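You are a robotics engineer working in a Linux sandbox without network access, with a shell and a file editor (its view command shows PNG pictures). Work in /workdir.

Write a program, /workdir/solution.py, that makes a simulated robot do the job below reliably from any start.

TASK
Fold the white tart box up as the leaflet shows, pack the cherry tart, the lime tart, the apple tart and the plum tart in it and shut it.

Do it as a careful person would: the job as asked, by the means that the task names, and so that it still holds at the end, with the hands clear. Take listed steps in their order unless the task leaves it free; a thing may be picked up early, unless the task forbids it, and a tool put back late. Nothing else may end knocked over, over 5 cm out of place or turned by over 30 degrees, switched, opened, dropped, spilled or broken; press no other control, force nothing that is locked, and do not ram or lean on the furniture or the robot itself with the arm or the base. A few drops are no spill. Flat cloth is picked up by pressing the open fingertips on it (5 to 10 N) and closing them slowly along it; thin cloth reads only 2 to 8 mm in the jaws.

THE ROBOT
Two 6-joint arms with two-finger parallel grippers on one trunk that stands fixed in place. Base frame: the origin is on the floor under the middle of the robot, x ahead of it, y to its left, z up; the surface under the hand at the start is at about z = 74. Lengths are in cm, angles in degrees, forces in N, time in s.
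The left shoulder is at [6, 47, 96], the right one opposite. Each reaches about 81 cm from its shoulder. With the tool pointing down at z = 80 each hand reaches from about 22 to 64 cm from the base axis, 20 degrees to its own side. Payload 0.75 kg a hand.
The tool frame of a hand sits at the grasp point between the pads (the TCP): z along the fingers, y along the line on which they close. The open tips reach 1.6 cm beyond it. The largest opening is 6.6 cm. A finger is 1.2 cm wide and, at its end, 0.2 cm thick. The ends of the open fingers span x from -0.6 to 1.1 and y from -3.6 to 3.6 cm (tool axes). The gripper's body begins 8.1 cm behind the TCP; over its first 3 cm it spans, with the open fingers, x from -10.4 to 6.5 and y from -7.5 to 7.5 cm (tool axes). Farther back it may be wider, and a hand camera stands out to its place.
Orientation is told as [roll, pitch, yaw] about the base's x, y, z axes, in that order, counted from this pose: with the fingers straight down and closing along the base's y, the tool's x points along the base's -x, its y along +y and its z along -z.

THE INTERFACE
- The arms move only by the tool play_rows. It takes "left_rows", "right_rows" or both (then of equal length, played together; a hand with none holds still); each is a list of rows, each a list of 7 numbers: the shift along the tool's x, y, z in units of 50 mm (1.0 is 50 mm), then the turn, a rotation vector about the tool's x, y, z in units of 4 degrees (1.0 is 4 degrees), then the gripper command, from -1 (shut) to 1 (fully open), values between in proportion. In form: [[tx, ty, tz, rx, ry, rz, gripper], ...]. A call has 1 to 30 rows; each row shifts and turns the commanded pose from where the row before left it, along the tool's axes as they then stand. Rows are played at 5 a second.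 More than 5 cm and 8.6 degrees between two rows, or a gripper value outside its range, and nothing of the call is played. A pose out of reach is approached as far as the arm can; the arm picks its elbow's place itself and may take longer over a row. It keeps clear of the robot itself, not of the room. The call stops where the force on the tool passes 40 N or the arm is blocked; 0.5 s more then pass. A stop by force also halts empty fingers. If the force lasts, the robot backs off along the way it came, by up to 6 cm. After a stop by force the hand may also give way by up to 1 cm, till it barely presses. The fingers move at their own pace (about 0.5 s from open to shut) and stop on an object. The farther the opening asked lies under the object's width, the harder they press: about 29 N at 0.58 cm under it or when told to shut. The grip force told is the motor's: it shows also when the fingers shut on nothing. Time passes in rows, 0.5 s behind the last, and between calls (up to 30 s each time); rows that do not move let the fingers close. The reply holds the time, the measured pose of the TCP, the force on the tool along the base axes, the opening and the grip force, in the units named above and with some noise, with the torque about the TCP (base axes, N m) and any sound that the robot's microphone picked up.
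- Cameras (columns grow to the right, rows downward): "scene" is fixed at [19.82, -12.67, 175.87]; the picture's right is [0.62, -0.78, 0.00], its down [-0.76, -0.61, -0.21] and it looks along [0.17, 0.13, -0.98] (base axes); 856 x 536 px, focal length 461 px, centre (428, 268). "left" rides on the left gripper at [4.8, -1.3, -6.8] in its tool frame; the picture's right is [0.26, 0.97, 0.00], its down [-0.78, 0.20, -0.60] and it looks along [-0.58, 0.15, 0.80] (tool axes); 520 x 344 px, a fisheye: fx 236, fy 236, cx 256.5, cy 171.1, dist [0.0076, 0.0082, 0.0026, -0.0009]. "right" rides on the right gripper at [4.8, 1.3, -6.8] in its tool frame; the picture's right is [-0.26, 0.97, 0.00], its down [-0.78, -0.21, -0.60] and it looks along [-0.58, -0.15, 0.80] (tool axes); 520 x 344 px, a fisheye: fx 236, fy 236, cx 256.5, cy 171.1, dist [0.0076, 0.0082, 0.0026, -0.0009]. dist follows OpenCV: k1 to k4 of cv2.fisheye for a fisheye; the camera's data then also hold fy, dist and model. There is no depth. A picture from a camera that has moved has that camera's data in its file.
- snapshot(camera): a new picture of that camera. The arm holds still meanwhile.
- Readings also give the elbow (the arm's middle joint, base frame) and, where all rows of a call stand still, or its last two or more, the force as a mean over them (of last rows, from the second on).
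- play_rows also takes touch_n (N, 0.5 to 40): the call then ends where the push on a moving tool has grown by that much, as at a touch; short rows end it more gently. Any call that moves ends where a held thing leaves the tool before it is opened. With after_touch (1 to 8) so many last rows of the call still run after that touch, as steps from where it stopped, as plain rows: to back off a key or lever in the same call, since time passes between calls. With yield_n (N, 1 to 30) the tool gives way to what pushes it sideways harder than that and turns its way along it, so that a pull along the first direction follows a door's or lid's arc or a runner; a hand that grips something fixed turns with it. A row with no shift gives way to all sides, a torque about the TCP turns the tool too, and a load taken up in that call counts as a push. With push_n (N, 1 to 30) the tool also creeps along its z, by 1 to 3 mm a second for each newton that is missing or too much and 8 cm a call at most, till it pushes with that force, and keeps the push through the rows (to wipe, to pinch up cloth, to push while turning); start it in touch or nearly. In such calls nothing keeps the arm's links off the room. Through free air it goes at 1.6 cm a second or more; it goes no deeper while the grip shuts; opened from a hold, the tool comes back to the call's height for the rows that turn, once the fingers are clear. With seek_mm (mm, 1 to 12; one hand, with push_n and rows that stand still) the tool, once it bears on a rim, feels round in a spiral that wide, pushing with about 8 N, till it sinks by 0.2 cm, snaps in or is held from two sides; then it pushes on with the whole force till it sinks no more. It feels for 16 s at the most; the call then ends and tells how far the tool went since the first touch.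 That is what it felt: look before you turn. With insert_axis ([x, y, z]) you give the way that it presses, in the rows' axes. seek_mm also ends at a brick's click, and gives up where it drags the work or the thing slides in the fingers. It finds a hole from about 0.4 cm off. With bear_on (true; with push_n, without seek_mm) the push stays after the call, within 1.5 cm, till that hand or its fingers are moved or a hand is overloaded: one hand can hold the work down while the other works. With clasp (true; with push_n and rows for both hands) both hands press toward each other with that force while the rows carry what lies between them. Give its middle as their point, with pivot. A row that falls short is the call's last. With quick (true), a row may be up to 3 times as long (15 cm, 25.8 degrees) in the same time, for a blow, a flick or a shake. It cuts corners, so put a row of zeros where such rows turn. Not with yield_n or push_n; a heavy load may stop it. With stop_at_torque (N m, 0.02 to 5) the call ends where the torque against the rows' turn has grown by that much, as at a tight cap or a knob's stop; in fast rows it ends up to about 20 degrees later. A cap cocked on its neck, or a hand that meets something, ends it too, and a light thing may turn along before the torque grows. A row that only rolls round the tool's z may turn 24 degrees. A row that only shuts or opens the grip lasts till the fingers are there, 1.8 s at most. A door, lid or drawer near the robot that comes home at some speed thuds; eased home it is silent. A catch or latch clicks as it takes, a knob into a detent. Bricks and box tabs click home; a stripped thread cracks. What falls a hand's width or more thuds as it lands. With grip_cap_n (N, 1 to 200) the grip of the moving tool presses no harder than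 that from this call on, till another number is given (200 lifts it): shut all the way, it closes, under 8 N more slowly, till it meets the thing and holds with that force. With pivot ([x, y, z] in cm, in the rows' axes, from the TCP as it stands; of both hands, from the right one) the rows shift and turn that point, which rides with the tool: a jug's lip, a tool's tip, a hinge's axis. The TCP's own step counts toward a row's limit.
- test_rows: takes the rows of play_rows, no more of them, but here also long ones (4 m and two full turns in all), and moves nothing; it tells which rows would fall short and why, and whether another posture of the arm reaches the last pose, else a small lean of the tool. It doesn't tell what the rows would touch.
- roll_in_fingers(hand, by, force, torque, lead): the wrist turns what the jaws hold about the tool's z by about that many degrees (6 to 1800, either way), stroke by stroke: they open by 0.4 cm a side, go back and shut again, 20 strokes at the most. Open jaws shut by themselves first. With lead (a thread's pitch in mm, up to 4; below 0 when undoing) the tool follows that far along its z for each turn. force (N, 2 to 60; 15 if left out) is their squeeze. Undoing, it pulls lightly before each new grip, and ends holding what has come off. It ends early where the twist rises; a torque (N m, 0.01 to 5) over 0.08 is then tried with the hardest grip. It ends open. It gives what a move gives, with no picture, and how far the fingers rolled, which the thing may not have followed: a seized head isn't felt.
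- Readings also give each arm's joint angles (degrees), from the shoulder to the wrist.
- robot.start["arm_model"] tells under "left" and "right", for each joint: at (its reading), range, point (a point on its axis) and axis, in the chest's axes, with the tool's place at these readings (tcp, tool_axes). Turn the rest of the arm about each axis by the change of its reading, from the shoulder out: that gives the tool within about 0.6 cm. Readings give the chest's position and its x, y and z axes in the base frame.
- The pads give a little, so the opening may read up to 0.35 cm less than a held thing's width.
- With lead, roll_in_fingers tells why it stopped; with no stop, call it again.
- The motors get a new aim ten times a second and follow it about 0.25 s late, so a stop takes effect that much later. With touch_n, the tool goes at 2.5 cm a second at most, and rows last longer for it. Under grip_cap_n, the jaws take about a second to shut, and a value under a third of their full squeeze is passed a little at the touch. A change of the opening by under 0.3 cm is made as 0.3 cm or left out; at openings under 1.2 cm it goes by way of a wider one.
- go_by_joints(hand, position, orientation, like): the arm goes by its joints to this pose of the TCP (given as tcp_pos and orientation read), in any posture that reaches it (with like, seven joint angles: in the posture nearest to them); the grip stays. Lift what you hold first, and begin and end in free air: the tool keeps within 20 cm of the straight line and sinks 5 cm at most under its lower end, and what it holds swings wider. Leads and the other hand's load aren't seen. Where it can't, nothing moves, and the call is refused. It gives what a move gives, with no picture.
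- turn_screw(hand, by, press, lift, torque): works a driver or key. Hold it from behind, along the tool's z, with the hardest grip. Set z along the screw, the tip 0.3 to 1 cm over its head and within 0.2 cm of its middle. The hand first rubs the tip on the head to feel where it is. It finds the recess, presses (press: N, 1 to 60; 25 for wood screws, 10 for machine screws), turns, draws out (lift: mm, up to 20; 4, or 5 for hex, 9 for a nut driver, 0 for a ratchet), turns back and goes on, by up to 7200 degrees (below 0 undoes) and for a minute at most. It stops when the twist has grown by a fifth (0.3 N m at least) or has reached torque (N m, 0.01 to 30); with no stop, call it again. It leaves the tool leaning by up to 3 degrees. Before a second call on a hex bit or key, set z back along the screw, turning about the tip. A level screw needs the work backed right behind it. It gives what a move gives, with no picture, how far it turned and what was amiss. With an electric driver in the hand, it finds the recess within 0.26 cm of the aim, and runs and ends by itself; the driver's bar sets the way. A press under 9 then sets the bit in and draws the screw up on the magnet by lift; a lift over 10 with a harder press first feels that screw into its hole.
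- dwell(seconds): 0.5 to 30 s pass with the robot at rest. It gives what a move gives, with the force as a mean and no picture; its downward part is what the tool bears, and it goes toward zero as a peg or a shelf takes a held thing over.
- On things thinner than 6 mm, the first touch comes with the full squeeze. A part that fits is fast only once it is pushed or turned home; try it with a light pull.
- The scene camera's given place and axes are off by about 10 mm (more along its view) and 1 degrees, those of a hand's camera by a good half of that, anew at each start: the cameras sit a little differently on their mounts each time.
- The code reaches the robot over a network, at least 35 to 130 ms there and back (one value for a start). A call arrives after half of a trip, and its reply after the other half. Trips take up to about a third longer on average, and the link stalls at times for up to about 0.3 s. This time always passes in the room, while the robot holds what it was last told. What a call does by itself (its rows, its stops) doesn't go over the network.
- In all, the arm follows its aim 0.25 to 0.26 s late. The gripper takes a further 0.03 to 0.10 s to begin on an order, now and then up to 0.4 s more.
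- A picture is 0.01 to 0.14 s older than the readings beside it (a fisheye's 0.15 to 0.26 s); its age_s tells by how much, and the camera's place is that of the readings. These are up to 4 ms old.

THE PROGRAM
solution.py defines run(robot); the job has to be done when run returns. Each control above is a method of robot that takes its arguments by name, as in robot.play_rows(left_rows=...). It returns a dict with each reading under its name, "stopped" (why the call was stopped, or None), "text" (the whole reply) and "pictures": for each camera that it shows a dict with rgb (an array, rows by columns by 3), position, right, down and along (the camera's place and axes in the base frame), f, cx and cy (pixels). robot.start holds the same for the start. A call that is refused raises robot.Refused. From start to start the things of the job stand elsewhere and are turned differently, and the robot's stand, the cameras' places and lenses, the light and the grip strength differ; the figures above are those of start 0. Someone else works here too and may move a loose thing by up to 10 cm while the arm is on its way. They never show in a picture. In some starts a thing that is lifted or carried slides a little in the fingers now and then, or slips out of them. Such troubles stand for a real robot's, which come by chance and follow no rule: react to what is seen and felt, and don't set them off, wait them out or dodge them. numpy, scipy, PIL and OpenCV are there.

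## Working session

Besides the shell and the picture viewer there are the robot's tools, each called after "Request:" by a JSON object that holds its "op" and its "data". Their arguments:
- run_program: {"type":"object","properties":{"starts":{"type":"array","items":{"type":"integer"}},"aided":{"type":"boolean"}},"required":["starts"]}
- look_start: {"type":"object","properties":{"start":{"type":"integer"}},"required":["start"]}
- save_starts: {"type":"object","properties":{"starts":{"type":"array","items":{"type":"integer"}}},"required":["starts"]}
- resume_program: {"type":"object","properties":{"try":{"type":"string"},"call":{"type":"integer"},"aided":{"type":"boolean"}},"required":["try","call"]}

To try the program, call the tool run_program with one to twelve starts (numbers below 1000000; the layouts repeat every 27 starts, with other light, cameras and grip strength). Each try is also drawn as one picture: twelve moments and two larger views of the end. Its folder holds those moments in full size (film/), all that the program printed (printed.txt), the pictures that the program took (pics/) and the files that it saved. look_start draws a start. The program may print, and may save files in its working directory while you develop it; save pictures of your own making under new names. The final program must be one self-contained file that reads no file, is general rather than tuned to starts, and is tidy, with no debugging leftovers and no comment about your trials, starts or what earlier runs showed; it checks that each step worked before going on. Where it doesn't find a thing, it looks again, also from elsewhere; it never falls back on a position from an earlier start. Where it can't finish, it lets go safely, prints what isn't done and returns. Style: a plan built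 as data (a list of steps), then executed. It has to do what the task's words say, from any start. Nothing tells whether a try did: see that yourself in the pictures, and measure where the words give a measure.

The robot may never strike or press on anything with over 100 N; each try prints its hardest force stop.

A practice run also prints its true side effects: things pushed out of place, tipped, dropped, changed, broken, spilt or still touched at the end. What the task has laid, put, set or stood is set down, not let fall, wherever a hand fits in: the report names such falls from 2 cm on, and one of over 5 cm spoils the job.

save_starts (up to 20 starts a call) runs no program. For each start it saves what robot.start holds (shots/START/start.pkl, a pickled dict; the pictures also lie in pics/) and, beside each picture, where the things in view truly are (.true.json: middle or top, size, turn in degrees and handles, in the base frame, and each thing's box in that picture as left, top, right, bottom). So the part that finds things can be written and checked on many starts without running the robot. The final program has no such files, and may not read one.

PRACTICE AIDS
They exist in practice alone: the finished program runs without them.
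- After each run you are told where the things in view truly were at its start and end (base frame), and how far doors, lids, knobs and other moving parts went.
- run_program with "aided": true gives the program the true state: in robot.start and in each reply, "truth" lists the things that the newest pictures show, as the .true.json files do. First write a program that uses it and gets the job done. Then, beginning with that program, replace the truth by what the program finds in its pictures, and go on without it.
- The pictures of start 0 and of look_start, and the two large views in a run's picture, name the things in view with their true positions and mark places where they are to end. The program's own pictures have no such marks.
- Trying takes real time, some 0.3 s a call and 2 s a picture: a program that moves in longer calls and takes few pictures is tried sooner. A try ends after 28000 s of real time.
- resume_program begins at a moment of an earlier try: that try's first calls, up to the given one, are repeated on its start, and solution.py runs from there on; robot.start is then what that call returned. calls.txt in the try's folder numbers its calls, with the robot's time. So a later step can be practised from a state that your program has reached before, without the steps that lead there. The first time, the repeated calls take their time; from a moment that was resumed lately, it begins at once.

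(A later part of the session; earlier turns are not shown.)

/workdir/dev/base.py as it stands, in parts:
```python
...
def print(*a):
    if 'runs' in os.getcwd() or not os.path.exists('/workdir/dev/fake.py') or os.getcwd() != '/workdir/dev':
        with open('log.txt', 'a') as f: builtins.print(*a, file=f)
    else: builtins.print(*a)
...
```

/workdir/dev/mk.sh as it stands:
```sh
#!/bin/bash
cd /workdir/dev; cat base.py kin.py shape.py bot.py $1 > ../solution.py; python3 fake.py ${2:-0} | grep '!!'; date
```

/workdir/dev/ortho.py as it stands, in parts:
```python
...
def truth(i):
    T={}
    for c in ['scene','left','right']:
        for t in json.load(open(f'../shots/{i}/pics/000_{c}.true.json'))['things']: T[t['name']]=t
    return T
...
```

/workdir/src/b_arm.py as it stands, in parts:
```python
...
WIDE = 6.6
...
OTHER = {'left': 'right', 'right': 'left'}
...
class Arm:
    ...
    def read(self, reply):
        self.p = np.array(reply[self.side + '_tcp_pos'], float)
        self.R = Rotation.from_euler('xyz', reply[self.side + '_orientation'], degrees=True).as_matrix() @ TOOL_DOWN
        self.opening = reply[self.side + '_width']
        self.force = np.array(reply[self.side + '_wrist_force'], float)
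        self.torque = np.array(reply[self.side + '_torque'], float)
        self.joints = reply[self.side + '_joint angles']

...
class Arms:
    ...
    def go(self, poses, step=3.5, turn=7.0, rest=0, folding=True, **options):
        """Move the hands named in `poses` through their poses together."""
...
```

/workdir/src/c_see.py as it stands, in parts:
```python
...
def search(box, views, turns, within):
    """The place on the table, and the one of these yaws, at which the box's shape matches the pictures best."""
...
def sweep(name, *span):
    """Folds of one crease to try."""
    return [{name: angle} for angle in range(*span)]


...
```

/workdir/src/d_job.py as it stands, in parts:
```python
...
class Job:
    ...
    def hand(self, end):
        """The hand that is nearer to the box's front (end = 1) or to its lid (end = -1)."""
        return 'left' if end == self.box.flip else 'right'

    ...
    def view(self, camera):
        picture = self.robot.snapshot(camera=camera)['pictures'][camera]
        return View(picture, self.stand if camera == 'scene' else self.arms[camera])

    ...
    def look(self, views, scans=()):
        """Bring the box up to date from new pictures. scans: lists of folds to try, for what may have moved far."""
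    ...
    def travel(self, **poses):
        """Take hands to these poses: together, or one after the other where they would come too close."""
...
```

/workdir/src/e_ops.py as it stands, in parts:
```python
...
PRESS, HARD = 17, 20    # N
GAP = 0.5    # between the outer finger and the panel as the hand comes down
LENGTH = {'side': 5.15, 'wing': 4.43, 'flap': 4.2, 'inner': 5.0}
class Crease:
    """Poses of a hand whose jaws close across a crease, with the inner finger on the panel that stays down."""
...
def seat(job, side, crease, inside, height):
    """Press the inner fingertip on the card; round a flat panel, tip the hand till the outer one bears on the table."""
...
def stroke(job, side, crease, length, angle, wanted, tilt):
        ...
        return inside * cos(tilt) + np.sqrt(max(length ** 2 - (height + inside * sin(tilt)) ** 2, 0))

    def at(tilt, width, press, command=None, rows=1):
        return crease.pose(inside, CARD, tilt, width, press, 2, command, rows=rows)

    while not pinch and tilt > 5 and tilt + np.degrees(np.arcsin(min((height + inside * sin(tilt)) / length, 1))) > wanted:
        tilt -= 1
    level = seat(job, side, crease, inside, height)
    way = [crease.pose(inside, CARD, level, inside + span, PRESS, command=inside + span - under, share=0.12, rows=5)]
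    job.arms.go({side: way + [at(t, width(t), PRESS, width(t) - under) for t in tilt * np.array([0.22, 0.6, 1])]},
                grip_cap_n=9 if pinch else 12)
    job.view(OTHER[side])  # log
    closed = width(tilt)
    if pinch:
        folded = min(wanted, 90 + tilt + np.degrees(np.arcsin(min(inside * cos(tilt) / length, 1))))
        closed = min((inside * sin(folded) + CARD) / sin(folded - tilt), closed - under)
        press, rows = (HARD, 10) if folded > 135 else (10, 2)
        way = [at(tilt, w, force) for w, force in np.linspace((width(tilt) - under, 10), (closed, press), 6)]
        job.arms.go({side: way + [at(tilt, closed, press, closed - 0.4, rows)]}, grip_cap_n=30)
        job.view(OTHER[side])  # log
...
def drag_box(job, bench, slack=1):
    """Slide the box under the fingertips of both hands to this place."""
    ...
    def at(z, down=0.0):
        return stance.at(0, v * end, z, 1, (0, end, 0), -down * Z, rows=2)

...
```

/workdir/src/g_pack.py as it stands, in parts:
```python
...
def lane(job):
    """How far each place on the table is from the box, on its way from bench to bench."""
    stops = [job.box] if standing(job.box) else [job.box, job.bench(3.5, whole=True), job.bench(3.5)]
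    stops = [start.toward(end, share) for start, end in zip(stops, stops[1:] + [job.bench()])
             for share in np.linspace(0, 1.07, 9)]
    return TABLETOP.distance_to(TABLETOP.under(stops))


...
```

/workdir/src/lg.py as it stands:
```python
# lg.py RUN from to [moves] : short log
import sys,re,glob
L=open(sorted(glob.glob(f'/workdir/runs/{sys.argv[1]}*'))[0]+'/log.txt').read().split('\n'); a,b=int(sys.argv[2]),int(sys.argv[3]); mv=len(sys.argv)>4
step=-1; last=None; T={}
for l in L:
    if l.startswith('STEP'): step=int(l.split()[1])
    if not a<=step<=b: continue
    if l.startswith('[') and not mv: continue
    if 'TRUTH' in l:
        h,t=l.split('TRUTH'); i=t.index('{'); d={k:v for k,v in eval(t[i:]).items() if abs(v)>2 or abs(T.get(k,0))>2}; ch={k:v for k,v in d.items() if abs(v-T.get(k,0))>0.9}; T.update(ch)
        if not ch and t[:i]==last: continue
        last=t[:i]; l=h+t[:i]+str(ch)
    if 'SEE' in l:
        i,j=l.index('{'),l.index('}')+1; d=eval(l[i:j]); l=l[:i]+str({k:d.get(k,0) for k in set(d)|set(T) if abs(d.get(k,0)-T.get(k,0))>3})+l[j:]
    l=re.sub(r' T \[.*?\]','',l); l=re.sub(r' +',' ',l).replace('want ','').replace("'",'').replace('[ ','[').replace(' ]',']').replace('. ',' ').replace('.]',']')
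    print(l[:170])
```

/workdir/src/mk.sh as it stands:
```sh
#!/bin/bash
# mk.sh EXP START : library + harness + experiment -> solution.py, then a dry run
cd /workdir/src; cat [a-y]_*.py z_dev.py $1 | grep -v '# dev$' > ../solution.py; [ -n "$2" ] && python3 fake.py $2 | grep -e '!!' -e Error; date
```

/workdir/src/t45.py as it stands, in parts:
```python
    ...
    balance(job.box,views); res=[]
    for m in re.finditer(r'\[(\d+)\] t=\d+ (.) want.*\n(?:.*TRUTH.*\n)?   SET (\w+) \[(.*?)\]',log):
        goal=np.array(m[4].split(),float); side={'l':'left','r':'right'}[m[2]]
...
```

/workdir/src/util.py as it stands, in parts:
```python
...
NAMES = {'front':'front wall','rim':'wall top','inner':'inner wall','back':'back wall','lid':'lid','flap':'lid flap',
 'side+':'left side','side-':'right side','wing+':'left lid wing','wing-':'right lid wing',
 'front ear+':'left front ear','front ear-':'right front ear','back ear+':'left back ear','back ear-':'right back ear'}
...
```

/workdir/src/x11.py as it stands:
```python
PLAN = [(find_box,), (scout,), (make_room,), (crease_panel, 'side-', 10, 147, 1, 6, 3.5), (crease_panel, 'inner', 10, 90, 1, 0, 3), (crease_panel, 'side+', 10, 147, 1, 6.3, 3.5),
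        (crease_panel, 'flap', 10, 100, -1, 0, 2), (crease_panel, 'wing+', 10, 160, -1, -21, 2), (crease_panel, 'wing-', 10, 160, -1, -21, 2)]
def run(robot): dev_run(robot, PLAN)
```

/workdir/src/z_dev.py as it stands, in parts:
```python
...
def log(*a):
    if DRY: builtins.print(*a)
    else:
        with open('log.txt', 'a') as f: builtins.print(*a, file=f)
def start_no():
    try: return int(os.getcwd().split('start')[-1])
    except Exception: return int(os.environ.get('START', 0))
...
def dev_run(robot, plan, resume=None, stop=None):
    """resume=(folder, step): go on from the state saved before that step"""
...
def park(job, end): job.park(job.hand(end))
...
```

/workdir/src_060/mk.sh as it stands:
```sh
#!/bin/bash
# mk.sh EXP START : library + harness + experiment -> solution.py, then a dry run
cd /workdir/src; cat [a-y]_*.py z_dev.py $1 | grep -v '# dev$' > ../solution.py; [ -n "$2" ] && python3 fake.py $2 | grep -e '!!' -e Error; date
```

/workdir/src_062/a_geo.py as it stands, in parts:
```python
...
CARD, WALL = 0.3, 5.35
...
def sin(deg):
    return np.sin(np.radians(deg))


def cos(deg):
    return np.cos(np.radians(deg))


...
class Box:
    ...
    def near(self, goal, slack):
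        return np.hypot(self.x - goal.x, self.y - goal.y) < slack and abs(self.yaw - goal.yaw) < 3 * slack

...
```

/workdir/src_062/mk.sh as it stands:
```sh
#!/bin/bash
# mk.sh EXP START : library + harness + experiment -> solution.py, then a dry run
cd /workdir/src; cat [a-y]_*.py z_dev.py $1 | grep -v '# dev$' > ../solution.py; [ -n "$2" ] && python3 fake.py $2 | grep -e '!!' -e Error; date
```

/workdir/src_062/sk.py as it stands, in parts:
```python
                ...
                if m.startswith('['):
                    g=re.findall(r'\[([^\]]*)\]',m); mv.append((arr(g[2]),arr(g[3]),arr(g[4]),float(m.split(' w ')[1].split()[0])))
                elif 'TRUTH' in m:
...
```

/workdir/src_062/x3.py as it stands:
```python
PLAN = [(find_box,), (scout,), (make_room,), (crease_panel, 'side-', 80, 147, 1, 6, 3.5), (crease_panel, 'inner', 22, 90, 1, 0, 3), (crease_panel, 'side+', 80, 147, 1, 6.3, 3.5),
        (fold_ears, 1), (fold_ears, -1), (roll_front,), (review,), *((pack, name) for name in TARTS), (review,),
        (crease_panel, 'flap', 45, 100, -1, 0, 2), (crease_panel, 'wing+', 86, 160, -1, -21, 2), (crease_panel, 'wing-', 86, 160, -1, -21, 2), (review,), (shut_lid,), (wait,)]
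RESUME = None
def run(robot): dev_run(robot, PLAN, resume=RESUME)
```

```bash
cd /workdir/runs; ls -d 065*; grep -e '   P ' -e '!!' 065_start2/log.txt | cut -c5-; cat 065_start2/printed.txt | tail
```

```text
065_start2
 SEAT (17, 2, 12, 7) -2.8 (40.16 0.7 -1) in [-1.87, 0.19] out [4.72, -0.11] tilt -2.6 F -9 20 T 22 w 6.6 0.2
    closed in [-1.66, 0.2] out [4.6, -0.06] tilt -2.4 F 2 11 T -10 w 6.27 10.1
    tilt 9.7 6.07 in [-1.87, 0.24] out [4.22, 1.25] tilt 9.4 F 7 12 T -52 w 6.17 10.2
    tilt 15 6.02 in [-1.9, 0.25] out [4.02, 1.79] tilt 14.6 F 8 14 T -56 w 6.11 9.8
 SEAT (17, 6, 12, 7) -2.8 (40.24 0.5 5) in [-1.81, 0.16] out [4.78, -0.12] tilt -2.5 F -7 20 T 11 w 6.6 0.4
    closed in [-1.58, 0.18] out [4.58, -0.06] tilt -2.3 F 7 12 T -39 w 6.17 9.5
    tilt 9.7 6.07 in [-2.1, 0.23] out [3.84, 1.12] tilt 8.5 F 10 15 T -51 w 6.01 9.3
    tilt 15 6.02 in [-2.12, 0.24] out [3.61, 1.65] tilt 13.8 F 10 15 T -48 w 5.91 9.7
 SEAT (23, 2, 12, 7) -2.8 (40.22 -1.1 7) in [-1.81, 0.18] out [4.79, -0.1] tilt -2.5 F -7 20 T 21 w 6.6 0.0
    closed in [-1.58, 0.18] out [4.62, -0.08] tilt -2.4 F 7 12 T -43 w 6.2 10.1
    tilt 9.7 6.07 in [-1.78, 0.22] out [4.18, 1.22] tilt 9.6 F 7 18 T -33 w 6.04 9.6
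    tilt 15 6.02 in [-1.78, 0.25] out [3.94, 1.74] tilt 14.6 F 9 16 T -43 w 5.91 9.0
 SEAT (17, 2, 8, 7) -2.8 (40.25 -1.7 6) in [-1.84, 0.2] out [4.75, -0.07] tilt -2.4 F -7 20 T -23 w 6.6 0.0
    closed in [-1.68, 0.21] out [4.55, -0.07] tilt -2.6 F 6 14 T -19 w 6.24 8.2
    tilt 9.7 6.07 in [-1.78, 0.25] out [4.2, 1.26] tilt 9.6 F 10 12 T -43 w 6.07 8.4
    tilt 15 6.02 in [-1.84, 0.26] out [3.94, 1.75] tilt 14.4 F 8 13 T -49 w 5.97 5.5
 SEAT (17, 2, 12, 2) -3.1 (40.32 -2.5 6) in [-1.71, 0.21] out [4.85, -0.1] tilt -2.7 F -8 19 T 47 w 6.57 0.1
    closed in [-1.37, 0.19] out [4.66, -0.08] tilt -2.6 F 7 12 T -21 w 6.04 9.6
    tilt 9.7 6.07 in [-1.55, 0.24] out [4.18, 1.21] tilt 9.6 F 9 12 T -40 w 5.81 9.5
    tilt 15 6.02 in [-1.51, 0.3] out [3.85, 1.7] tilt 14.6 F 8 11 T -34 w 5.54 6.4
 SEAT (17, 2, 18, 7) -2.8 (40.13 -4.2 9) in [-1.78, 0.19] out [4.81, -0.1] tilt -2.5 F -6 20 T 9 w 6.6 0.0
    closed in [-0.86, 0.18] out [4.34, -0.01] tilt -2.1 F 5 11 T -14 w 5.21 7.1
    tilt 9.7 6.07 in [-1.21, 0.24] out [3.85, 1.06] tilt 9.2 F 8 12 T -37 w 5.12 4.7
    tilt 15 6.02 in [-1.28, 0.27] out [3.62, 1.51] tilt 14.2 F 8 11 T -40 w 5.05 2.3
 SEAT (17, 2, 12, 7) -2.8 (40.08 -6.4 10) in [-1.97, 0.2] out [4.62, -0.09] tilt -2.5 F -7 20 T 21 w 6.6 0.2
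    closed in [-1.68, 0.2] out [4.51, -0.06] tilt -2.4 F 4 12 T -18 w 6.2 9.7
    tilt 9.7 6.07 in [-1.83, 0.24] out [4.09, 1.27] tilt 9.8 F 7 12 T -33 w 6.01 9.5
    tilt 15 6.02 in [-1.88, 0.26] out [3.8, 1.72] tilt 14.4 F 7 13 T -43 w 5.87 8.7
 SEAT (17, 6, 12, 7) -3.1 (40.01 -7.9 12) in [-1.76, 0.2] out [4.84, -0.09] tilt -2.5 F -6 20 T 7 w 6.6 0.4
    closed in [-1.47, 0.21] out [4.56, -0.07] tilt -2.6 F 4 14 T -28 w 6.04 10.0
    tilt 9.7 6.07 in [-2.1, 0.23] out [3.65, 1.12] tilt 8.8 F 8 14 T -19 w 5.81 9.6
    tilt 15 6.02 in [-2.13, 0.26] out [3.34, 1.63] tilt 14.1 F 9 14 T -23 w 5.64 9.0
 SEAT (23, 2, 12, 7) -2.8 (39.89 -9.8 14) in [-1.82, 0.2] out [4.7, -0.11] tilt -2.7 F -9 20 T 54 w 6.53 0.0
    closed in [-1.56, 0.18] out [4.54, -0.07] tilt -2.3 F 5 13 T -44 w 6.11 9.5
    tilt 9.7 6.07 in [-1.64, 0.25] out [4.11, 1.22] tilt 9.6 F 7 15 T -42 w 5.84 9.7
    tilt 15 6.02 in [-1.67, 0.29] out [3.78, 1.73] tilt 14.8 F 8 16 T -36 w 5.64 8.9
 SEAT (17, 2, 8, 7) -3.1 (39.78 -11.0 12) in [-1.81, 0.21] out [4.78, -0.07] tilt -2.5 F -6 21 T -1 w 6.6 1.4
    closed in [-1.56, 0.22] out [4.5, -0.03] tilt -2.4 F 1 13 T -16 w 6.07 8.9
    tilt 9.7 6.07 in [-1.68, 0.26] out [4.07, 1.26] tilt 9.8 F 8 12 T -41 w 5.84 6.2
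    tilt 15 6.02 in [-1.62, 0.28] out [3.81, 1.71] tilt 14.8 F 8 12 T -34 w 5.61 6.2
 SEAT (17, 2, 12, 2) -3.1 (39.84 -12.4 8) in [-1.8, 0.2] out [4.79, -0.08] tilt -2.5 F -5 21 T 2 w 6.6 0.1
    closed in [-1.57, 0.2] out [4.59, -0.07] tilt -2.5 F 4 15 T -50 w 6.17 9.7
    tilt 9.7 6.07 in [-1.63, 0.27] out [4.25, 1.29] tilt 9.8 F 8 11 T -32 w 5.97 9.4
    tilt 15 6.02 in [-1.36, 0.32] out [3.87, 1.71] tilt 14.9 F 7 11 T -24 w 5.41 6.2
 SEAT (17, 2, 18, 7) -3.7 (39.77 -14.3 12) in [-1.52, 0.22] out [5.0, -0.09] tilt -2.7 F -5 18 T 56 w 6.53 0.2
    closed in [-0.8, 0.22] out [4.44, -0.04] tilt -2.8 F 7 11 T -32 w 5.25 8.3
    tilt 9.7 6.07 in [-1.22, 0.27] out [3.79, 1.09] tilt 9.3 F 8 9 T -33 w 5.08 3.0
    tilt 15 6.02 in [-1.31, 0.3] out [3.55, 1.54] tilt 14.4 F 8 10 T -38 w 5.02 0.6
```

```bash
cd /workdir/src; cat > t43.py <<'E'
import sys,re,glob
from util import *
def p(l):
    g=[np.array(x.split(),float) for x in re.findall(r'\[([^\]]*)\]',l)[1:]]
    return g,float(l.split(' w ')[1].split()[0]),float(l.split('gf')[1])
for run in sorted(glob.glob(f'/workdir/runs/{sys.argv[1]}*')):
    L=[l for l in open(run+'/log.txt').read().split('\n') if '!!' not in l]; name=None; last=None
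    for i,l in enumerate(L):
        if l.startswith('STEP') and 'crease' in l: name=l.split("'")[1]
        if 'SEE' in l: last=np.array(re.search(r'\[(.*?)\]',l)[1].split(),float)
        if 'LEVEL' in l and name in sys.argv[2:] and float(l.split()[1])<-1.3:
            j=i
            while 'stroke' not in L[j]: j-=1
            try: (g1,w1,f1),(g2,w2,f2)=p(L[i-1]),p(L[i+1])
            except Exception: continue
            k=i
            while k<len(L) and 'SEE' not in L[k]: k+=1
            if k==len(L): continue
            d=eval(L[k][L[k].index('{'):L[k].index('}')+1]).get(name,0)
            now=np.array(re.search(r'\[(.*?)\]',L[k])[1].split(),float)
            print(run[-2:],name,' '.join(L[j].split()[1:4]),'x',round(last[0]),'|',*l.split()[1:],g1[1][[0,2]],'ry',g1[2][1],'F',g1[3][[0,2]].astype(int),'| end',g2[1],g2[2][1],g2[3][[0,2]].astype(int),w2,f2,'moved',(now-last)[[0,2]],d)
E
python3 t43.py 064 wing+ side+ | tr -d "'" | sed 's/  */ /g'; python3 t43.py 064 wing- side- | tr -d "'" | sed 's/  */ /g' | head -8
```

```text
14 side+ -1 9 44 x 41 | -3.1 0.89 [-0.12 -0.1 ] ry -0.3 F [-11 23] | end [-0.03 0.14 -0.16] 1.0 [ 7 17] 4.96 0.0 moved [-0.13 2.95] 8.2
14 wing+ 1 0 44 x 40 | -2.8 0.3 [-0.03 0.06] ry -0.4 F [-7 22] | end [-0.35 0.04 -0.18] 1.1 [ 6 17] 4.33 0.1 moved [ 0.21 -1.82] 9.7
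17 side+ -1 0 44 x 40 | -2.8 0.55 [-0.07 -0.03] ry -0.2 F [-11 23] | end [-0.06 -0.06 -0.09] 1.4 [ 8 13] 5.0 0.1 moved [-0.07 3.25] 12.2
17 wing+ 1 0 44 x 40 | -3.1 0.95 [0.02 0.11] ry -0.5 F [-9 20] | end [-0.29 -0.12 -0.15] 1.3 [ 7 17] 4.34 0.0 moved [ 0.06 -1.07] 4.4
17 wing+ 1 0 44 x 40 | -2.8 0.45 [0.11 0.11] ry -0.4 F [-7 22] | end [ 0.17 -0.04 -0.03] 0.4 [ 7 18] 4.38 7.2 moved [-0.29 -3.85] 29.0
t2 side+ -1 0 44 x 40 | -2.8 0.78 [0.05 0.02] ry -0.4 F [-10 22] | end [-0.05 0.14 -0.02] 1.3 [ 7 16] 5.21 0.1 moved [0.14 1.88] 11.2
t2 wing+ 1 0 44 x 40 | -2.5 0.61 [-0.18 -0.13] ry 0.0 F [-5 19] | end [-0.68 0.06 -0.33] 1.5 [ 0 21] 4.46 0.1 moved [ 0.29 -1.15] 4.5
t2 wing+ 1 0 44 x 40 | -2.2 0.48 [-0.16 -0.14] ry 0.3 F [-7 20] | end [-0.2 -0.04 -0.08] 0.9 [ 7 18] 4.92 6.8 moved [-0.01 -1.67] 31.9
20 side+ -1 0 44 x 39 | -2.8 0.86 [ 0.05 -0.07] ry -0.1 F [-9 21] | end [-0.22 0.17 -0.13] 1.3 [ 6 13] 4.93 0.1 moved [0. 1.93] 2.1
20 side+ -1 0 44 x 39 | -2.5 0.85 [-0.2 -0.09] ry 0.2 F [-10 20] | end [ 0.1 0.35 -0.06] 1.4 [ 8 15] 5.1 3.1 moved [-0.14 4.32] 19.8
20 wing+ 1 0 44 x 40 | -1.9 0.72 [-0.09 -0.09] ry 0.1 F [-8 20] | end [-0.46 -0.31 -0.35] 1.7 [ 4 17] 4.4 0.0 moved [ 0.25 -1.06] 1.2
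20 wing+ 1 0 44 x 40 | -1.9 0.48 [-0.05 -0.1 ] ry 0.0 F [-7 19] | end [ 0.02 -0.5 -0.31] 0.5 [ 9 17] 4.42 5.4 moved [-0.37 -2.61] 25.8
22 side+ -1 0 44 x 39 | -2.8 0.31 [ 0.04 -0.12] ry -0.4 F [-9 21] | end [-0.08 0.07 -0.26] 1.1 [ 8 14] 4.97 0.0 moved [0.01 1.69] 0
22 side+ -1 0 44 x 39 | -2.8 0.87 [-0.05 -0.07] ry -0.0 F [-5 20] | end [ 0.07 0.38 -0.18] 1.1 [-1 0] 4.96 0.1 moved [-0.36 4.21] 20.3
22 wing+ 1 0 44 x 40 | -2.5 0.77 [-0.17 -0. ] ry 0.1 F [-11 23] | end [-0.35 0.16 -0.25] 1.0 [ 3 21] 4.42 0.1 moved [ 0.12 -0.11] 0
22 wing+ 1 0 44 x 40 | -2.5 0.71 [ 0.01 -0.02] ry 0.0 F [-10 21] | end [-0.3 0.12 -0.35] 1.1 [ 5 18] 4.1 0.0 moved [ 0.1 -0.36] 0
22 wing+ 1 0 44 x 40 | -2.5 0.63 [-0.09 -0.01] ry 0.0 F [-11 24] | end [-0.39 0.09 -0.34] 1.1 [ 3 21] 4.16 0.1 moved [ 0.13 -0.38] 1.9
22 wing+ 1 0 44 x 40 | -2.8 0.78 [-0.08 -0.01] ry -0.2 F [-8 21] | end [-0.03 -0.09 -0.05] 0.6 [ 7 17] 4.79 5.3 moved [ 0. -2.03] 27.8
25 side+ -1 9 44 x 40 | -3.4 0.89 [0.17 0.16] ry -0.8 F [-9 22] | end [0.14 0.1 0.06] 1.2 [ 9 15] 5.09 0.1 moved [-0.14 1.25] 0
25 side+ -1 0 44 x 40 | -2.8 0.33 [-0.08 0.16] ry -0.4 F [-10 23] | end [-0.24 -0.09 0.08] 1.4 [ 8 13] 5.09 0.0 moved [-0.02 1.28] 4.2
25 side+ -1 0 44 x 40 | -2.8 0.74 [-0.03 0.17] ry -0.3 F [-10 22] | end [ 0.08 -0.1 0.2 ] 1.2 [ 8 16] 5.22 5.9 moved [-0.33 4.1 ] 24.1
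25 wing+ 1 0 44 x 40 | -2.2 0.57 [-0.05 0.16] ry 0.0 F [-9 22] | end [-0.63 -0.11 -0.23] 1.3 [ 0 22] 4.22 0.1 moved [ 0.45 -1.11] 9.5
t3 side+ -1 9 44 x 40 | -3.1 0.33 [-0.06 0.03] ry -1.0 F [-6 22] | end [-0.09 0.17 -0.05] 1.2 [ 6 14] 5.18 0.1 moved [-0.02 1.6 ] 2.7
t3 side+ -1 9 44 x 40 | -2.8 0.62 [-0.01 0.04] ry -0.5 F [-8 22] | end [ 0.28 0.41 -0.06] 0.9 [1 0] 5.04 0.0 moved [-0.53 5.08] 19.2
t3 wing+ 1 0 44 x 40 | -2.5 0.85 [0. 0.12] ry -0.1 F [-10 22] | end [-0.4 -0.07 -0.27] 1.4 [ 4 19] 4.13 0.1 moved [ 0.28 -2.42] 17.3
t8 side+ -1 9 44 x 40 | -3.1 0.78 [-0. 0.04] ry -0.0 F [-12 22] | end [-0.06 0.2 -0.2 ] 1.5 [ 7 12] 4.86 0.0 moved [-0.01 -0.33] 1.1
t8 side+ -1 9 44 x 40 | -3.7 0.54 [0.08 0.02] ry -0.8 F [-10 22] | end [ 0.1 0.14 -0.1 ] 1.2 [ 7 14] 5.21 0.1 moved [-0.03 0.2 ] 0
t8 side+ -1 9 44 x 40 | -3.1 0.55 [0.01 0.02] ry -0.1 F [-11 22] | end [-0.07 0.21 -0.17] 1.9 [ 5 15] 4.86 0.0 moved [ 0.05 -0.07] 0.9
t8 side+ -1 9 44 x 40 | -3.4 0.7 [0.17 0.03] ry -0.2 F [-1 21] | end [ 0.15 0.1 -0.09] 1.6 [ 7 13] 5.1 0.1 moved [0.06 0.21] 1.1
t8 side+ -1 9 44 x 40 | -3.1 0.68 [-0.12 0.01] ry -0.1 F [-9 20] | end [-0.24 0.27 -0.1 ] 2.1 [ 8 12] 5.1 0.1 moved [-0.18 0.35] 0
t8 side+ -1 0 44 x 40 | -2.5 0.84 [0.06 0.02] ry 0.1 F [-8 19] | end [-0.21 0.31 -0.07] 1.8 [ 8 12] 5.16 0.1 moved [-0.24 1.64] 2.5
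t8 side+ -1 0 44 x 39 | -2.2 0.36 [ 0.04 -0. ] ry 0.3 F [-7 17] | end [-0.05 0.31 -0.14] 2.2 [ 7 15] 4.89 0.2 moved [-0.23 2.61] 12.5
t8 wing+ 1 0 44 x 40 | -1.9 0.49 [-0.08 -0.08] ry 0.3 F [-9 22] | end [-0.34 0.18 -0.36] 1.3 [ 4 17] 4.29 0.0 moved [ 0.19 -0.51] 0
t8 wing+ 1 0 44 x 40 | -2.2 0.37 [ 0.01 -0.08] ry -0.1 F [-7 20] | end [-0.5 0.16 -0.39] 1.3 [ 2 18] 4.16 0.0 moved [ 0.11 -1.41] 6.7
t8 wing+ 1 0 44 x 40 | -2.2 0.77 [-0.14 -0.09] ry -0.0 F [-9 20] | end [-0.02 -0.15 -0.29] 0.9 [ 7 17] 4.24 3.7 moved [-0.45 -3.51] 23.0
14 side- 1 0 32 x 45 | -3.1 0.9 [-0.3 0.03] ry 0.7 F [ 2 14] | end [-0.27 0.33 -0.09] -0.6 [-10 22] 5.46 4.7 moved [ 0.1 -0.35] 13.0
14 wing- -1 0 44 x 45 | -2.8 0.87 [-0.08 0.09] ry 0.3 F [ 2 20] | end [-0.35 0.04 0.03] -0.0 [-14 24] 4.83 10.2 moved [ 0.31 -0.01] 28.7
17 side- 1 0 32 x 45 | -2.8 0.3 [-0.26 -0.04] ry 0.6 F [ 2 15] | end [-0.1 0.32 -0.06] -0.6 [-11 22] 5.48 5.8 moved [ 0.25 -0.33] 13.7
17 wing- -1 0 44 x 45 | -2.5 0.85 [-0.05 0.12] ry 0.2 F [ 4 17] | end [-0.15 -0.07 0.11] -0.4 [-12 27] 4.88 9.5 moved [ 0.31 -0.3 ] 28.3
t2 side- 1 0 36 x 45 | -3.4 0.72 [-0.17 0.07] ry 0.7 F [ 4 14] | end [-0.33 0.11 -0.07] -0.9 [-10 24] 5.35 3.1 moved [-0.05 0.14] 15.6
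t2 wing- -1 0 44 x 45 | -2.8 0.48 [-0.27 -0.06] ry 0.6 F [ 2 11] | end [-0.18 -0.25 -0.21] -0.3 [-12 21] 4.82 7.7 moved [ 0.58 -0.37] 27.3
20 side- -1 0 36 x 45 | -4.0 -0.08 [-0.13 -0.05] ry 0.5 F [ 2 14] | end [-0.05 0.14 -0.05] -1.1 [-11 22] 5.43 6.5 moved [ 0.09 -0.6 ] 16.0
20 wing- -1 0 44 x 45 | -4.0 0.01 [-0.34 -0.08] ry 0.8 F [ 1 15] | end [-0.45 -0.17 -0.3 ] -0.2 [-14 22] 4.48 7.8 moved [ 1.01 -0.74] 26.5
```

```bash
cd /workdir/src; cat > x12.py <<'E'
def probe(job, name, end, station, finger, lean=0):
    side, length = job.hand(end), LENGTH[name.strip('+-')]
    arm = job.arms[side]
    bench = job.bench(3.5 if end > 0 else 2)
    def inspect():
        job.park(OTHER[side])
        crease, views = Crease(job.box, name, station, finger), []
        for pose in (crease.pose(inside, 10.5, 0, WIDE) for inside in (-2, 9)):
            job.travel(**{side: pose}); views.append(job.view(side))
        job.look(views + [job.view(OTHER[side])], [sweep(name, 0, 30, 3)])
    inspect()
    for press, inward, cap, turn in TRIALS:
        if not job.box.near(bench, 2): drag_box(job, bench); inspect()
        crease, box, angle = Crease(job.box, name, station, finger, lean), job.box, job.box.fold[name]
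        span, height = length * cos(angle) + CARD / 2 * sin(angle), length * sin(angle)
        inside = WIDE - GAP - span
        level = seat(job, side, crease, inside, height)
        width = lambda t: inside * cos(t) + np.sqrt(length ** 2 - (height + inside * sin(t)) ** 2)
        under = min(1.1, inside - 0.3)
        way = [crease.pose(inside, CARD, level, inside + span, (press + PRESS) / 2, command=inside + span - under, share=0.12, rows=5)]
        way += [crease.pose(inside, CARD, t, width(t), press, inward, command=width(t) - under) for t in (9.7, 26, 44)]
        job.arms.go({side: way}, turn=turn, grip_cap_n=cap)
        out = f'{press, inward, cap, turn} from {angle:.0f} level {level:.1f} left {arm.opening - width(44) + under:.2f} of {under:.2f} gf {job.robot.last[side + "_finger_force"]} F {arm.force @ crease.out:.0f} {arm.force[2]:.0f}'
        job.view(OTHER[side]); job.view(side); peak = job.robot.truth['white tart box ' + NAMES[name]]['now']
        job.arms.go({side: [crease.pose(inside, CARD, 44, WIDE, 5, rows=4), crease.pose(inside, 3, 30, WIDE), crease.pose(inside, 6, 10, WIDE), crease.pose(inside + 1.3, 6, 0, WIDE),
                            crease.pose(inside + 1.3, CARD, 0, WIDE, rows=3), crease.pose(inside + 1.3, CARD, -1, WIDE, 8, share=0.5, rows=3), crease.pose(inside + 1.3, 2, 0, WIDE), crease.pose(inside, 8, 0, WIDE)]})
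        inspect()
        log('   P', out, 'peak', peak, 'moved', round((Crease(job.box, name, station, finger).origin - Crease(box, name, station, finger).origin) @ crease.out, 2))
TRIALS = [(17, 2, 12, 7), (25, 2, 12, 7), (25, -2, 12, 7), (25, 2, 9, 7), (25, 2, 12, 4), (17, 2, 12, 4)] * 2
S = start_no()
STEP = 5
PLAN = [(park, 1)] * STEP + [(probe, 'wing+', -1, -21, 1) if STEP == 16 else (probe, 'side+', 1, 6.3, -1)]
def run(robot): dev_run(robot, PLAN, resume=(f'064_start{S}', STEP))
E
./mk.sh x12.py; grep "^STEP 5 " ../runs/064_start8/log.txt
```

```text
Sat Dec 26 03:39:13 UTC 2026
STEP 5 after call 95 t=123 crease_panel ['side+', 10, 147, 1, 6.3, 3.5]
```

Request:
{"op": "resume_program", "data": {"try": "064_start8", "call": 95, "aided": true}}

```text
start 8: the program ran to its end; ended at 437 s after 239 calls; force stops 0; side effects: none; picture: runs/066_start8/film.png
truly, at the start (base frame, cm): white tart box middle [51.2, 0.2, 74.1], turned 175.0 degrees; cherry tart middle [36.0, 28.2, 74.9], turned 167.0 degrees; white tart box inside top [51.2, 0.1, 74.3], turned 175.0 degrees; lime tart middle [65.6, -33.4, 74.9], turned 61.0 degrees; apple tart middle [47.0, 25.3, 74.9], turned -4.0 degrees; plum tart middle [38.6, -37.9, 74.9], turned 130.0 degrees; white tart box right front ear middle [41.5, 11.9, 74.1], turned to -0.0 degrees (shut 90.0, open 0.0); white tart box right side middle [40.6, 1.1, 74.1], turned to -0.0 degrees (shut 90.0, open 0.0); white tart box wall top middle [52.4, 13.8, 74.1], turned to -0.0 degrees (shut 90.0, open 0.0); white tart box front wall middle [52.2, 10.9, 74.1], turned to -0.0 degrees (shut 90.0, open 0.0); white tart box inner wall middle [52.7, 16.6, 74.1], turned to -0.0 degrees (shut 90.0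, open 0.0); white tart box right back ear middle [39.7, -9.5, 74.1], turned to 0.0 degrees (shut 90.0, open 0.0); white tart box right lid wing middle [39.8, -20.1, 74.1], turned to 0.0 degrees (shut 90.0, open 0.0); drain bung middle [46.8, 37.0, 77.1], turned -90.0 degrees; white tart box back wall middle [50.3, -10.5, 74.1], turned to -0.0 degrees (shut 90.0, open 0.0); white tart box lid middle [49.4, -20.6, 74.1], turned to 0.0 degrees (shut 90.0, open 0.0)
truly, at the end (base frame, cm): white tart box middle [40.4, 2.2, 74.2], turned -178.0 degrees; cherry tart middle [36.0, 28.2, 74.9], turned 167.0 degrees; white tart box inside top [40.4, 2.1, 74.3], turned -178.0 degrees; lime tart middle [65.6, -33.4, 74.9], turned 61.0 degrees; apple tart middle [48.6, 28.4, 74.9], turned -4.0 degrees; plum tart middle [38.6, -37.9, 74.9], turned 130.0 degrees; white tart box front wall middle [40.1, 13.0, 74.2], turned to 0.3 degrees (shut 90.0, open 0.0); white tart box wall top middle [39.9, 15.9, 74.2], turned to 0.7 degrees (shut 90.0, open 0.0); white tart box left front ear middle [50.7, 13.4, 74.2], turned to 0.5 degrees (shut 90.0, open 0.0); white tart box inner wall middle [39.9, 18.6, 75.0], turned to 17.2 degrees (shut 90.0, open 0.0); white tart box left side middle [51.1, 2.6, 74.2], turned to -0.0 degrees (shut 90.0, open 0.0); white tart box right front ear middle [29.5, 12.6, 75.1], turned to 0.0 degrees (shut 90.0, open 0.0); white tart box right side middle [29.9, 1.9, 75.1], turned to 22.0 degrees (shut 90.0, open 0.0); white tart box back wall middle [40.8, -8.5, 74.2], turned to -0.0 degrees (shut 90.0, open 0.0); white tart box left back ear middle [51.5, -8.0, 74.2], turned to 0.3 degrees (shut 90.0, open 0.0); white tart box right back ear middle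 [30.3, -8.8, 75.1], turned to -0.0 degrees (shut 90.0, open 0.0)
truly, parts that move: white tart box right front ear turns from 90 (shut) to 0 (open) degrees: -0 at the start, -0 to 0.1 on the way, 0 at the end; white tart box right side turns from 90 (shut) to 0 (open) degrees: -0 at the start, -0 to 51.9 on the way, 22 at the end; white tart box wall top turns from 90 (shut) to 0 (open) degrees: -0 at the start, -0 to 8.3 on the way, 0.7 at the end; white tart box front wall turns from 90 (shut) to 0 (open) degrees: -0 at the start, -0.2 to 0.5 on the way, 0.3 at the end; white tart box inner wall turns from 90 (shut) to 0 (open) degrees: -0 at the start, -0 to 43.6 on the way, 17.2 at the end; white tart box right back ear turns from 90 (shut) to 0 (open) degrees: 0 at the start, 0 to 0 on the way, -0 at the end; white tart box right lid wing turns from 90 (shut) to 0 (open) degrees: 0 at the start, 0 to 0.4 on the way, 0.3 at the end; white tart box back wall turns from 90 (shut) to 0 (open) degrees: -0 at the start, -0 to -0 on the way, -0 at the end
```

```bash
cd /workdir/runs; ls -d 066*; grep -e '   P ' -e '!!' 066_start8/log.txt | cut -c5-; cat 066_start8/printed.txt | tail
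```

```text
066_start8
!EASE 96 left [-2. 11.] [-38.95  79.56   2.08  -0.    98.36  50.33]
!EASE 111 left [-0.1  2. ] [-39.95  80.19  20.48  -2.04  81.7   49.81]
!EASE 112 left [-0.2  2. ] [-39.88  80.67  19.55  -2.23  82.37  49.89]
!EASE 113 left [-0.4  2. ] [-39.81  81.17  18.58  -2.41  83.07  49.96]
!EASE 114 left [-0.6  2. ] [-39.74  81.71  17.55  -2.6   83.8   50.03]
!EASE 115 left [-0.5  0. ] [-39.76  81.58  17.81  -2.64  83.72  50.03]
!EASE 119 left [-2.2  0. ] [-38.86  79.59   2.08  -0.    98.32  50.57]
 (17, 2, 12, 7) from 0 level -4.3 left -0.20 of 0.65 gf 0.0 F 9 13 peak 1.1 moved -0.43
!EASE 139 left [-1.9  0. ] [-39.08  79.54   2.08   0.    98.38  49.68]
 (25, 2, 12, 7) from 0 level -3.7 left -0.17 of 0.65 gf 0.1 F 12 21 peak 0.1 moved -0.31
!EASE 157 left [-1.4  0. ] [-39.06  79.47   2.08  -0.    98.44  49.37]
 (25, -2, 12, 7) from 0 level -3.1 left 0.02 of 0.65 gf 0.2 F 8 17 peak 0.0 moved 0.17
!EASE 177 left [-1.6  0. ] [-38.96  79.5    2.08   0.    98.42  49.33]
 (25, 2, 9, 7) from 0 level -3.7 left -0.01 of 0.65 gf 0.0 F 12 20 peak 0.1 moved 0.21
!EASE 196 left [-1.7  0. ] [-38.75  79.51   2.08   0.    98.41  49.49]
 (25, 2, 12, 4) from 0 level -3.1 left -0.17 of 0.65 gf 0.0 F 10 22 peak 0.1 moved 0.0
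!EASE 216 left [-1.9  0. ] [-38.96  79.54   2.08  -0.    98.38  49.31]
 (17, 2, 12, 4) from 0 level -3.4 left 0.02 of 0.65 gf 0.1 F 7 15 peak 0.0 moved 0.02
!EASE 236 left [-1.8  0. ] [-38.93  79.54   2.08   0.    98.38  49.27]
 (17, 2, 12, 7) from 0 level -3.7 left -0.04 of 0.65 gf 0.0 F 7 13 peak 0.0 moved -0.1
!EASE 254 left [-1.6  0. ] [-38.77  79.5    2.08  -0.    98.42  49.05]
 (25, 2, 12, 7) from 0 level -2.8 left -0.09 of 0.65 gf 0.0 F 9 20 peak 0.1 moved -0.22
!EASE 272 left [-1.4  0. ] [-38.86  79.46   2.08  -0.    98.45  49.  ]
 (25, -2, 12, 7) from -0 level -3.4 left 0.04 of 0.65 gf 0.0 F 2 24 peak 0.1 moved 0.19
!EASE 290 left [-1.6  0. ] [-38.81  79.49   2.08   0.    98.42  49.22]
 (25, 2, 9, 7) from 0 level -3.1 left -0.09 of 0.65 gf 0.1 F 6 25 peak 0.1 moved 0.13
!EASE 310 left [-1.8  0. ] [-38.89  79.53   2.08   0.    98.39  48.92]
 (25, 2, 12, 4) from 0 level -3.4 left -0.36 of 0.65 gf 0.1 F 11 20 peak 0.1 moved -0.15
!EASE 329 left [-1.6  0. ] [-38.9   79.5    2.08   0.    98.41  48.93]
 (17, 2, 12, 4) from -0 level -3.4 left 0.07 of 0.65 gf 0.0 F 5 18 peak 0.1 moved 0.08
```

```bash
cd /workdir/src; python3 - <<'E'
s=open('x12.py').read()
s=s.replace("for press, inward, cap, turn in TRIALS","for press, inward, cap, turn, pause in TRIALS").replace("{press, inward, cap, turn}","{press, inward, cap, turn, pause}")
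s=s.replace("        way += [crease.pose(inside, CARD, t,","        way += way * (pause > 0)\n        way += [crease.pose(inside, CARD, t,")
s=s[:s.index('TRIALS = [')]+'''TRIALS = [(17, 2, 12, 7, 0), (17, 2, 12, 7, 1), (25, 2, 12, 7, 0), (25, 2, 12, 7, 1), (17, 2, 9, 7, 1), (25, -1, 12, 7, 1)] * 2
PLAN = [(park, 1)] * 16 + [(probe, 'wing+', -1, -21, 1)]
def run(robot): dev_run(robot, PLAN, resume=('062_start2', 16))
'''
open('x12.py','w').write(s)
E
./mk.sh x12.py; grep -h EDGE ../runs/06[024]*/log.txt | tr '\n' ' '
```

```text
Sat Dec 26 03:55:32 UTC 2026
   EDGE 26.25    EDGE 31.25    EDGE 31.0    EDGE 31.0    EDGE 31.0    EDGE 26.5    EDGE 31.0    EDGE 31.25    EDGE 31.5    EDGE 26.5    EDGE 31.0    EDGE 30.75    EDGE 30.75    EDGE 25.5    EDGE 31.25    EDGE 25.25    EDGE 31.0    EDGE 30.75    EDGE 30.75    EDGE 30.599999999999998    EDGE 30.5    EDGE 26.0    EDGE 21.5    EDGE 25.25 
```

Request:
{"op": "resume_program", "data": {"try": "062_start2", "call": 416, "aided": true}}

```text
start 2: the program ran to its end; ended at 895 s after 172 calls; force stops 0; side effects: none; picture: runs/067_start2/film.png
truly, at the start (base frame, cm): white tart box middle [48.3, 7.0, 74.1], turned 149.0 degrees; cherry tart middle [48.7, 32.5, 74.9], turned 16.0 degrees; white tart box inside top [48.2, 6.9, 74.3], turned 149.0 degrees; lime tart middle [35.6, -31.1, 74.9], turned 121.0 degrees; apple tart middle [61.1, 36.8, 74.9], turned 121.0 degrees; plum tart middle [62.8, -27.5, 74.9], turned -142.0 degrees; white tart box right side middle [39.1, 12.5, 74.1], turned to -0.0 degrees (shut 90.0, open 0.0); white tart box right front ear middle [44.6, 21.7, 74.1], turned to -0.0 degrees (shut 90.0, open 0.0); white tart box right back ear middle [33.6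, 3.3, 74.1], turned to 0.0 degrees (shut 90.0, open 0.0); white tart box front wall middle [53.8, 16.2, 74.1], turned to -0.0 degrees (shut 90.0, open 0.0); white tart box wall top middle [55.3, 18.7, 74.1], turned to -0.0 degrees (shut 90.0, open 0.0); white tart box right lid wing middle [29.1, -6.3, 74.1], turned to 0.0 degrees (shut 90.0, open 0.0); white tart box inner wall middle [56.7, 21.1, 74.1], turned to -0.0 degrees (shut 90.0, open 0.0); white tart box lid middle [37.6, -11.0, 74.1], turned to 0.0 degrees (shut 90.0, open 0.0); white tart box back wall middle [42.8, -2.2, 74.1], turned to -0.0 degrees (shut 90.0, open 0.0); white tart box lid flap middle [32.6, -19.3, 74.1], turned to 0.0 degrees (shut 90.0, open 0.0)
truly, at the end (base frame, cm): white tart box middle [40.3, 2.5, 74.1], turned 177.0 degrees; cherry tart middle [37.1, 5.2, 75.2], turned -59.0 degrees; white tart box inside top [40.3, 2.3, 74.3], turned 177.0 degrees; lime tart middle [36.6, -1.1, 75.2], turned -166.0 degrees; apple tart middle [43.7, 5.2, 75.2], turned 44.0 degrees; plum tart middle [43.2, -0.9, 75.2], turned -71.0 degrees; white tart box lid middle [39.2, -18.4, 74.1], turned to -0.0 degrees (shut 90.0, open 0.0); white tart box left lid wing middle [47.7, -19.2, 75.9], turned to 66.0 degrees (shut 90.0, open 0.0); white tart box lid flap middle [38.7, -27.3, 75.8], turned to 51.9 degrees (shut 90.0, open 0.0); white tart box back wall middle [39.7, -8.2, 74.1], turned to 0.0 degrees (shut 90.0, open 0.0); white tart box left back ear middle [45.2, -5.5, 76.8], turned to 92.2 degrees (shut 90.0, open 0.0); white tart box right lid wing middle [29.5, -18.2, 74.2], turned to 0.6 degrees (shut 90.0, open 0.0); white tart box right back ear middle [34.5, -4.8, 76.8], turned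 to 93.6 degrees (shut 90.0, open 0.0); white tart box left side middle [48.5, 2.1, 76.7], turned to 88.6 degrees (shut 90.0, open 0.0); white tart box right side middle [32.1, 2.9, 76.7], turned to 88.6 degrees (shut 90.0, open 0.0); white tart box wall top middle [40.7, 10.3, 79.3], turned to 78.5 degrees (shut 90.0, open 0.0)
truly, parts that move: white tart box right side turns from 90 (shut) to 0 (open) degrees: -0 at the start, -0 to 88.6 on the way, 88.6 at the end; white tart box right front ear turns from 90 (shut) to 0 (open) degrees: -0 at the start, -0 to 89.9 on the way, 89.9 at the end; white tart box right back ear turns from 90 (shut) to 0 (open) degrees: 0 at the start, 0 to 93.8 on the way, 93.6 at the end; white tart box front wall turns from 90 (shut) to 0 (open) degrees: -0 at the start, -0 to -0 on the way, -0 at the end; white tart box wall top turns from 90 (shut) to 0 (open) degrees: -0 at the start, -0 to 78.7 on the way, 78.5 at the end; white tart box right lid wing turns from 90 (shut) to 0 (open) degrees: 0 at the start, 0 to 0.7 on the way, 0.6 at the end; white tart box inner wall turns from 90 (shut) to 0 (open) degrees: -0 at the start, -0 to 100.6 on the way, 100.6 at the end; white tart box lid turns from 90 (shut) to 0 (open) degrees: 0 at the start, 0 to 0.1 on the way, -0 at the end
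```

```bash
cd /workdir/runs; ls -d 067*; grep -e '   P ' -e '!!' 067_start2/log.txt | cut -c5-; cat 067_start2/printed.txt | tail
```

```text
067_start2
 (17, 2, 12, 7, 0) from -1 level -2.5 left -0.18 of 1.10 gf 0.1 F 1 20 peak 8.7 moved -0.04
 (17, 2, 12, 7, 1) from 5 level -2.8 left 0.50 of 1.10 gf 7.6 F 8 18 peak 68.5 moved -1.01
 (25, 2, 12, 7, 0) from 33 level -1.5 left -0.30 of 1.10 gf 0.0 F 1 28 peak 127.6 moved -0.01
 (25, 2, 12, 7, 1) from 25 level -1.5 left -0.26 of 1.10 gf 0.2 F 3 28 peak 112.7 moved -0.02
 (17, 2, 9, 7, 1) from 24 level -1.5 left 0.02 of 1.10 gf 0.0 F 3 19 peak 109.8 moved -0.24
 (25, -1, 12, 7, 1) from 25 level -1.5 left -0.19 of 1.10 gf 0.0 F 2 25 peak 111.4 moved -0.0
 (17, 2, 12, 7, 0) from 25 level -1.5 left -0.17 of 1.10 gf 0.1 F 3 19 peak 110.4 moved -0.01
 (17, 2, 12, 7, 1) from 25 level -1.5 left 0.03 of 1.10 gf 0.0 F 3 20 peak 108.3 moved -0.08
 (25, 2, 12, 7, 0) from 24 level -1.5 left -0.22 of 1.10 gf 0.1 F 5 26 peak 110.7 moved -0.01
 (25, 2, 12, 7, 1) from 25 level -1.5 left -0.20 of 1.10 gf 0.2 F 4 24 peak 111.9 moved 0.0
 (17, 2, 9, 7, 1) from 25 level -1.5 left -0.14 of 1.10 gf 0.0 F 3 18 peak 109.2 moved -0.09
 (25, -1, 12, 7, 1) from 24 level -1.5 left -0.02 of 1.10 gf 0.1 F -1 27 peak 108.7 moved 0.01
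```

```bash
cd /workdir/src; python3 - <<'E'
def sub(f,a,b):
    s=open(f).read(); assert s.count(a)==1,(f,a,s.count(a)); open(f,'w').write(s.replace(a,b))
sub('e_ops.py','''    way = [crease.pose(inside, CARD, level, inside + span, PRESS, command=inside + span - under, share=0.12, rows=5)]
    job.arms.go({side: way + [at(t, width(t), PRESS, width(t) - under) for t in tilt * np.array([0.22, 0.6, 1])]},
                grip_cap_n=9 if pinch else 12)
''','''    job.arms.go({side: [crease.pose(inside, CARD, level, inside + span, PRESS, command=inside + span - under, share=0.12, rows=5)]},
                rest=1, grip_cap_n=9 if pinch else 12)
    log('   BITE', round(job.arms[side].opening - inside - span + under, 2), 'of', round(under, 2))  # log
    job.arms.go({side: [at(t, width(t), PRESS, width(t) - under) for t in tilt * np.array([0.22, 0.6, 1])]})
''')
sub('g_pack.py',"job.bench(3.5, whole=True), job.bench(3.5)]","job.bench(3.5, whole=True), job.bench(4.2)]")
E
sed -i "s/1, 6.3, 3.5)/1, 6.3, 5.2)/" x3.py x11.py
cat > x13.py <<'E'
PLAN = [(find_box,), (scout,), (make_room,), (crease_panel, 'side+', 10, 147, 1, 6.3, 5.2), (crease_panel, 'wing+', 10, 160, -1, -21, 2)]
def run(robot): dev_run(robot, PLAN)
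E
./mk.sh x13.py 2; python3 lg.py 064_start3 0 9 1 | grep -B3 -A1 "passed its limit" | cut -c1-140 | head -8;  python3 lg.py 064_start25 2 2 | cut -c1-170
```

```text
!! sim time 127.40000000000006
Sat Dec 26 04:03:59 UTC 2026
[118] t=154 l [7.99 6.3 0.27] off [-0.01 0.25 0.03] r [0.9 -0.4 -0.7] F [-9 7 24] w 6.59 gf 0.9
[119] t=155 l [7.99 6.3 0.26] off [-0.01 0.24 0.04] r [0.7 -0.5 -0.6] F [-8 5 22] w 6.59 gf 0.8
 LEVEL -2.8 0.62
 !! [stopped in row 13 (left hand): the force on the tool passed its limit at 40 N (the readings are from after the stop); the commanded pos
[120] t=159 l [7.2 6.3 0.3] off [0.28 0.41 -0.06] r [-1.4 0.9 2] F [1 -1 0] w 5.04 gf 0.0
 RETRY stopped in row 13 (left hand): the force on the tool passed its limit at 40 N (the readings are from after the stop); the commanded p
[121] t=162 l [5.71 6.74 13] off [0.1 0.18 -0.23] r [0.3 0 0.4] F [1 -0 -4] w 6.24 gf 0.0
STEP 2 after call 26 t=27 make_room []
 ASIDE cherry [37.75 29.75] 1.2
 [29] left ([42.2, -8.0, 74.1], 32.0, 0) {}
 TART cherry left lean 0 looks -43 -28 merit 0.9 [36.25 24.5] [36.16 24.53] -> [37.75 29.75]
 RETRY the cherry tart is not under the hand
 ASIDE cherry [37.75 29.75] 1.2
 TART cherry left lean 0 looks -43 -28 merit 0.9 [36.16 24.53] [30.55 23.48] -> [37.75 29.75]
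 ASIDE cherry [34 30] 1.3
 TART cherry left lean 0 looks -13 -28 merit 0.86 [30.55 23.48] [30.55 23.61] -> [34 30]
 SET cherry [34 30] [34.05 30.23]
 ASIDE lime [36.25 -37.5] 0.9
 TART lime right lean 0 looks 32 17 merit 0.73 [34.75 -34.75] [34.6 -35] -> [36.25 -37.5]
 SET lime [36.25 -37.5] [36.08 -37.35]
 ASIDE plum [63.75 -38.5] -0.0
 TART plum right lean 20 looks -73 -28 merit 0.5 [51 -39.25] [51.21 -39.57] -> [63.75 -38.5]
 SET plum [63.75 -38.5] [64.09 -38.18]
```

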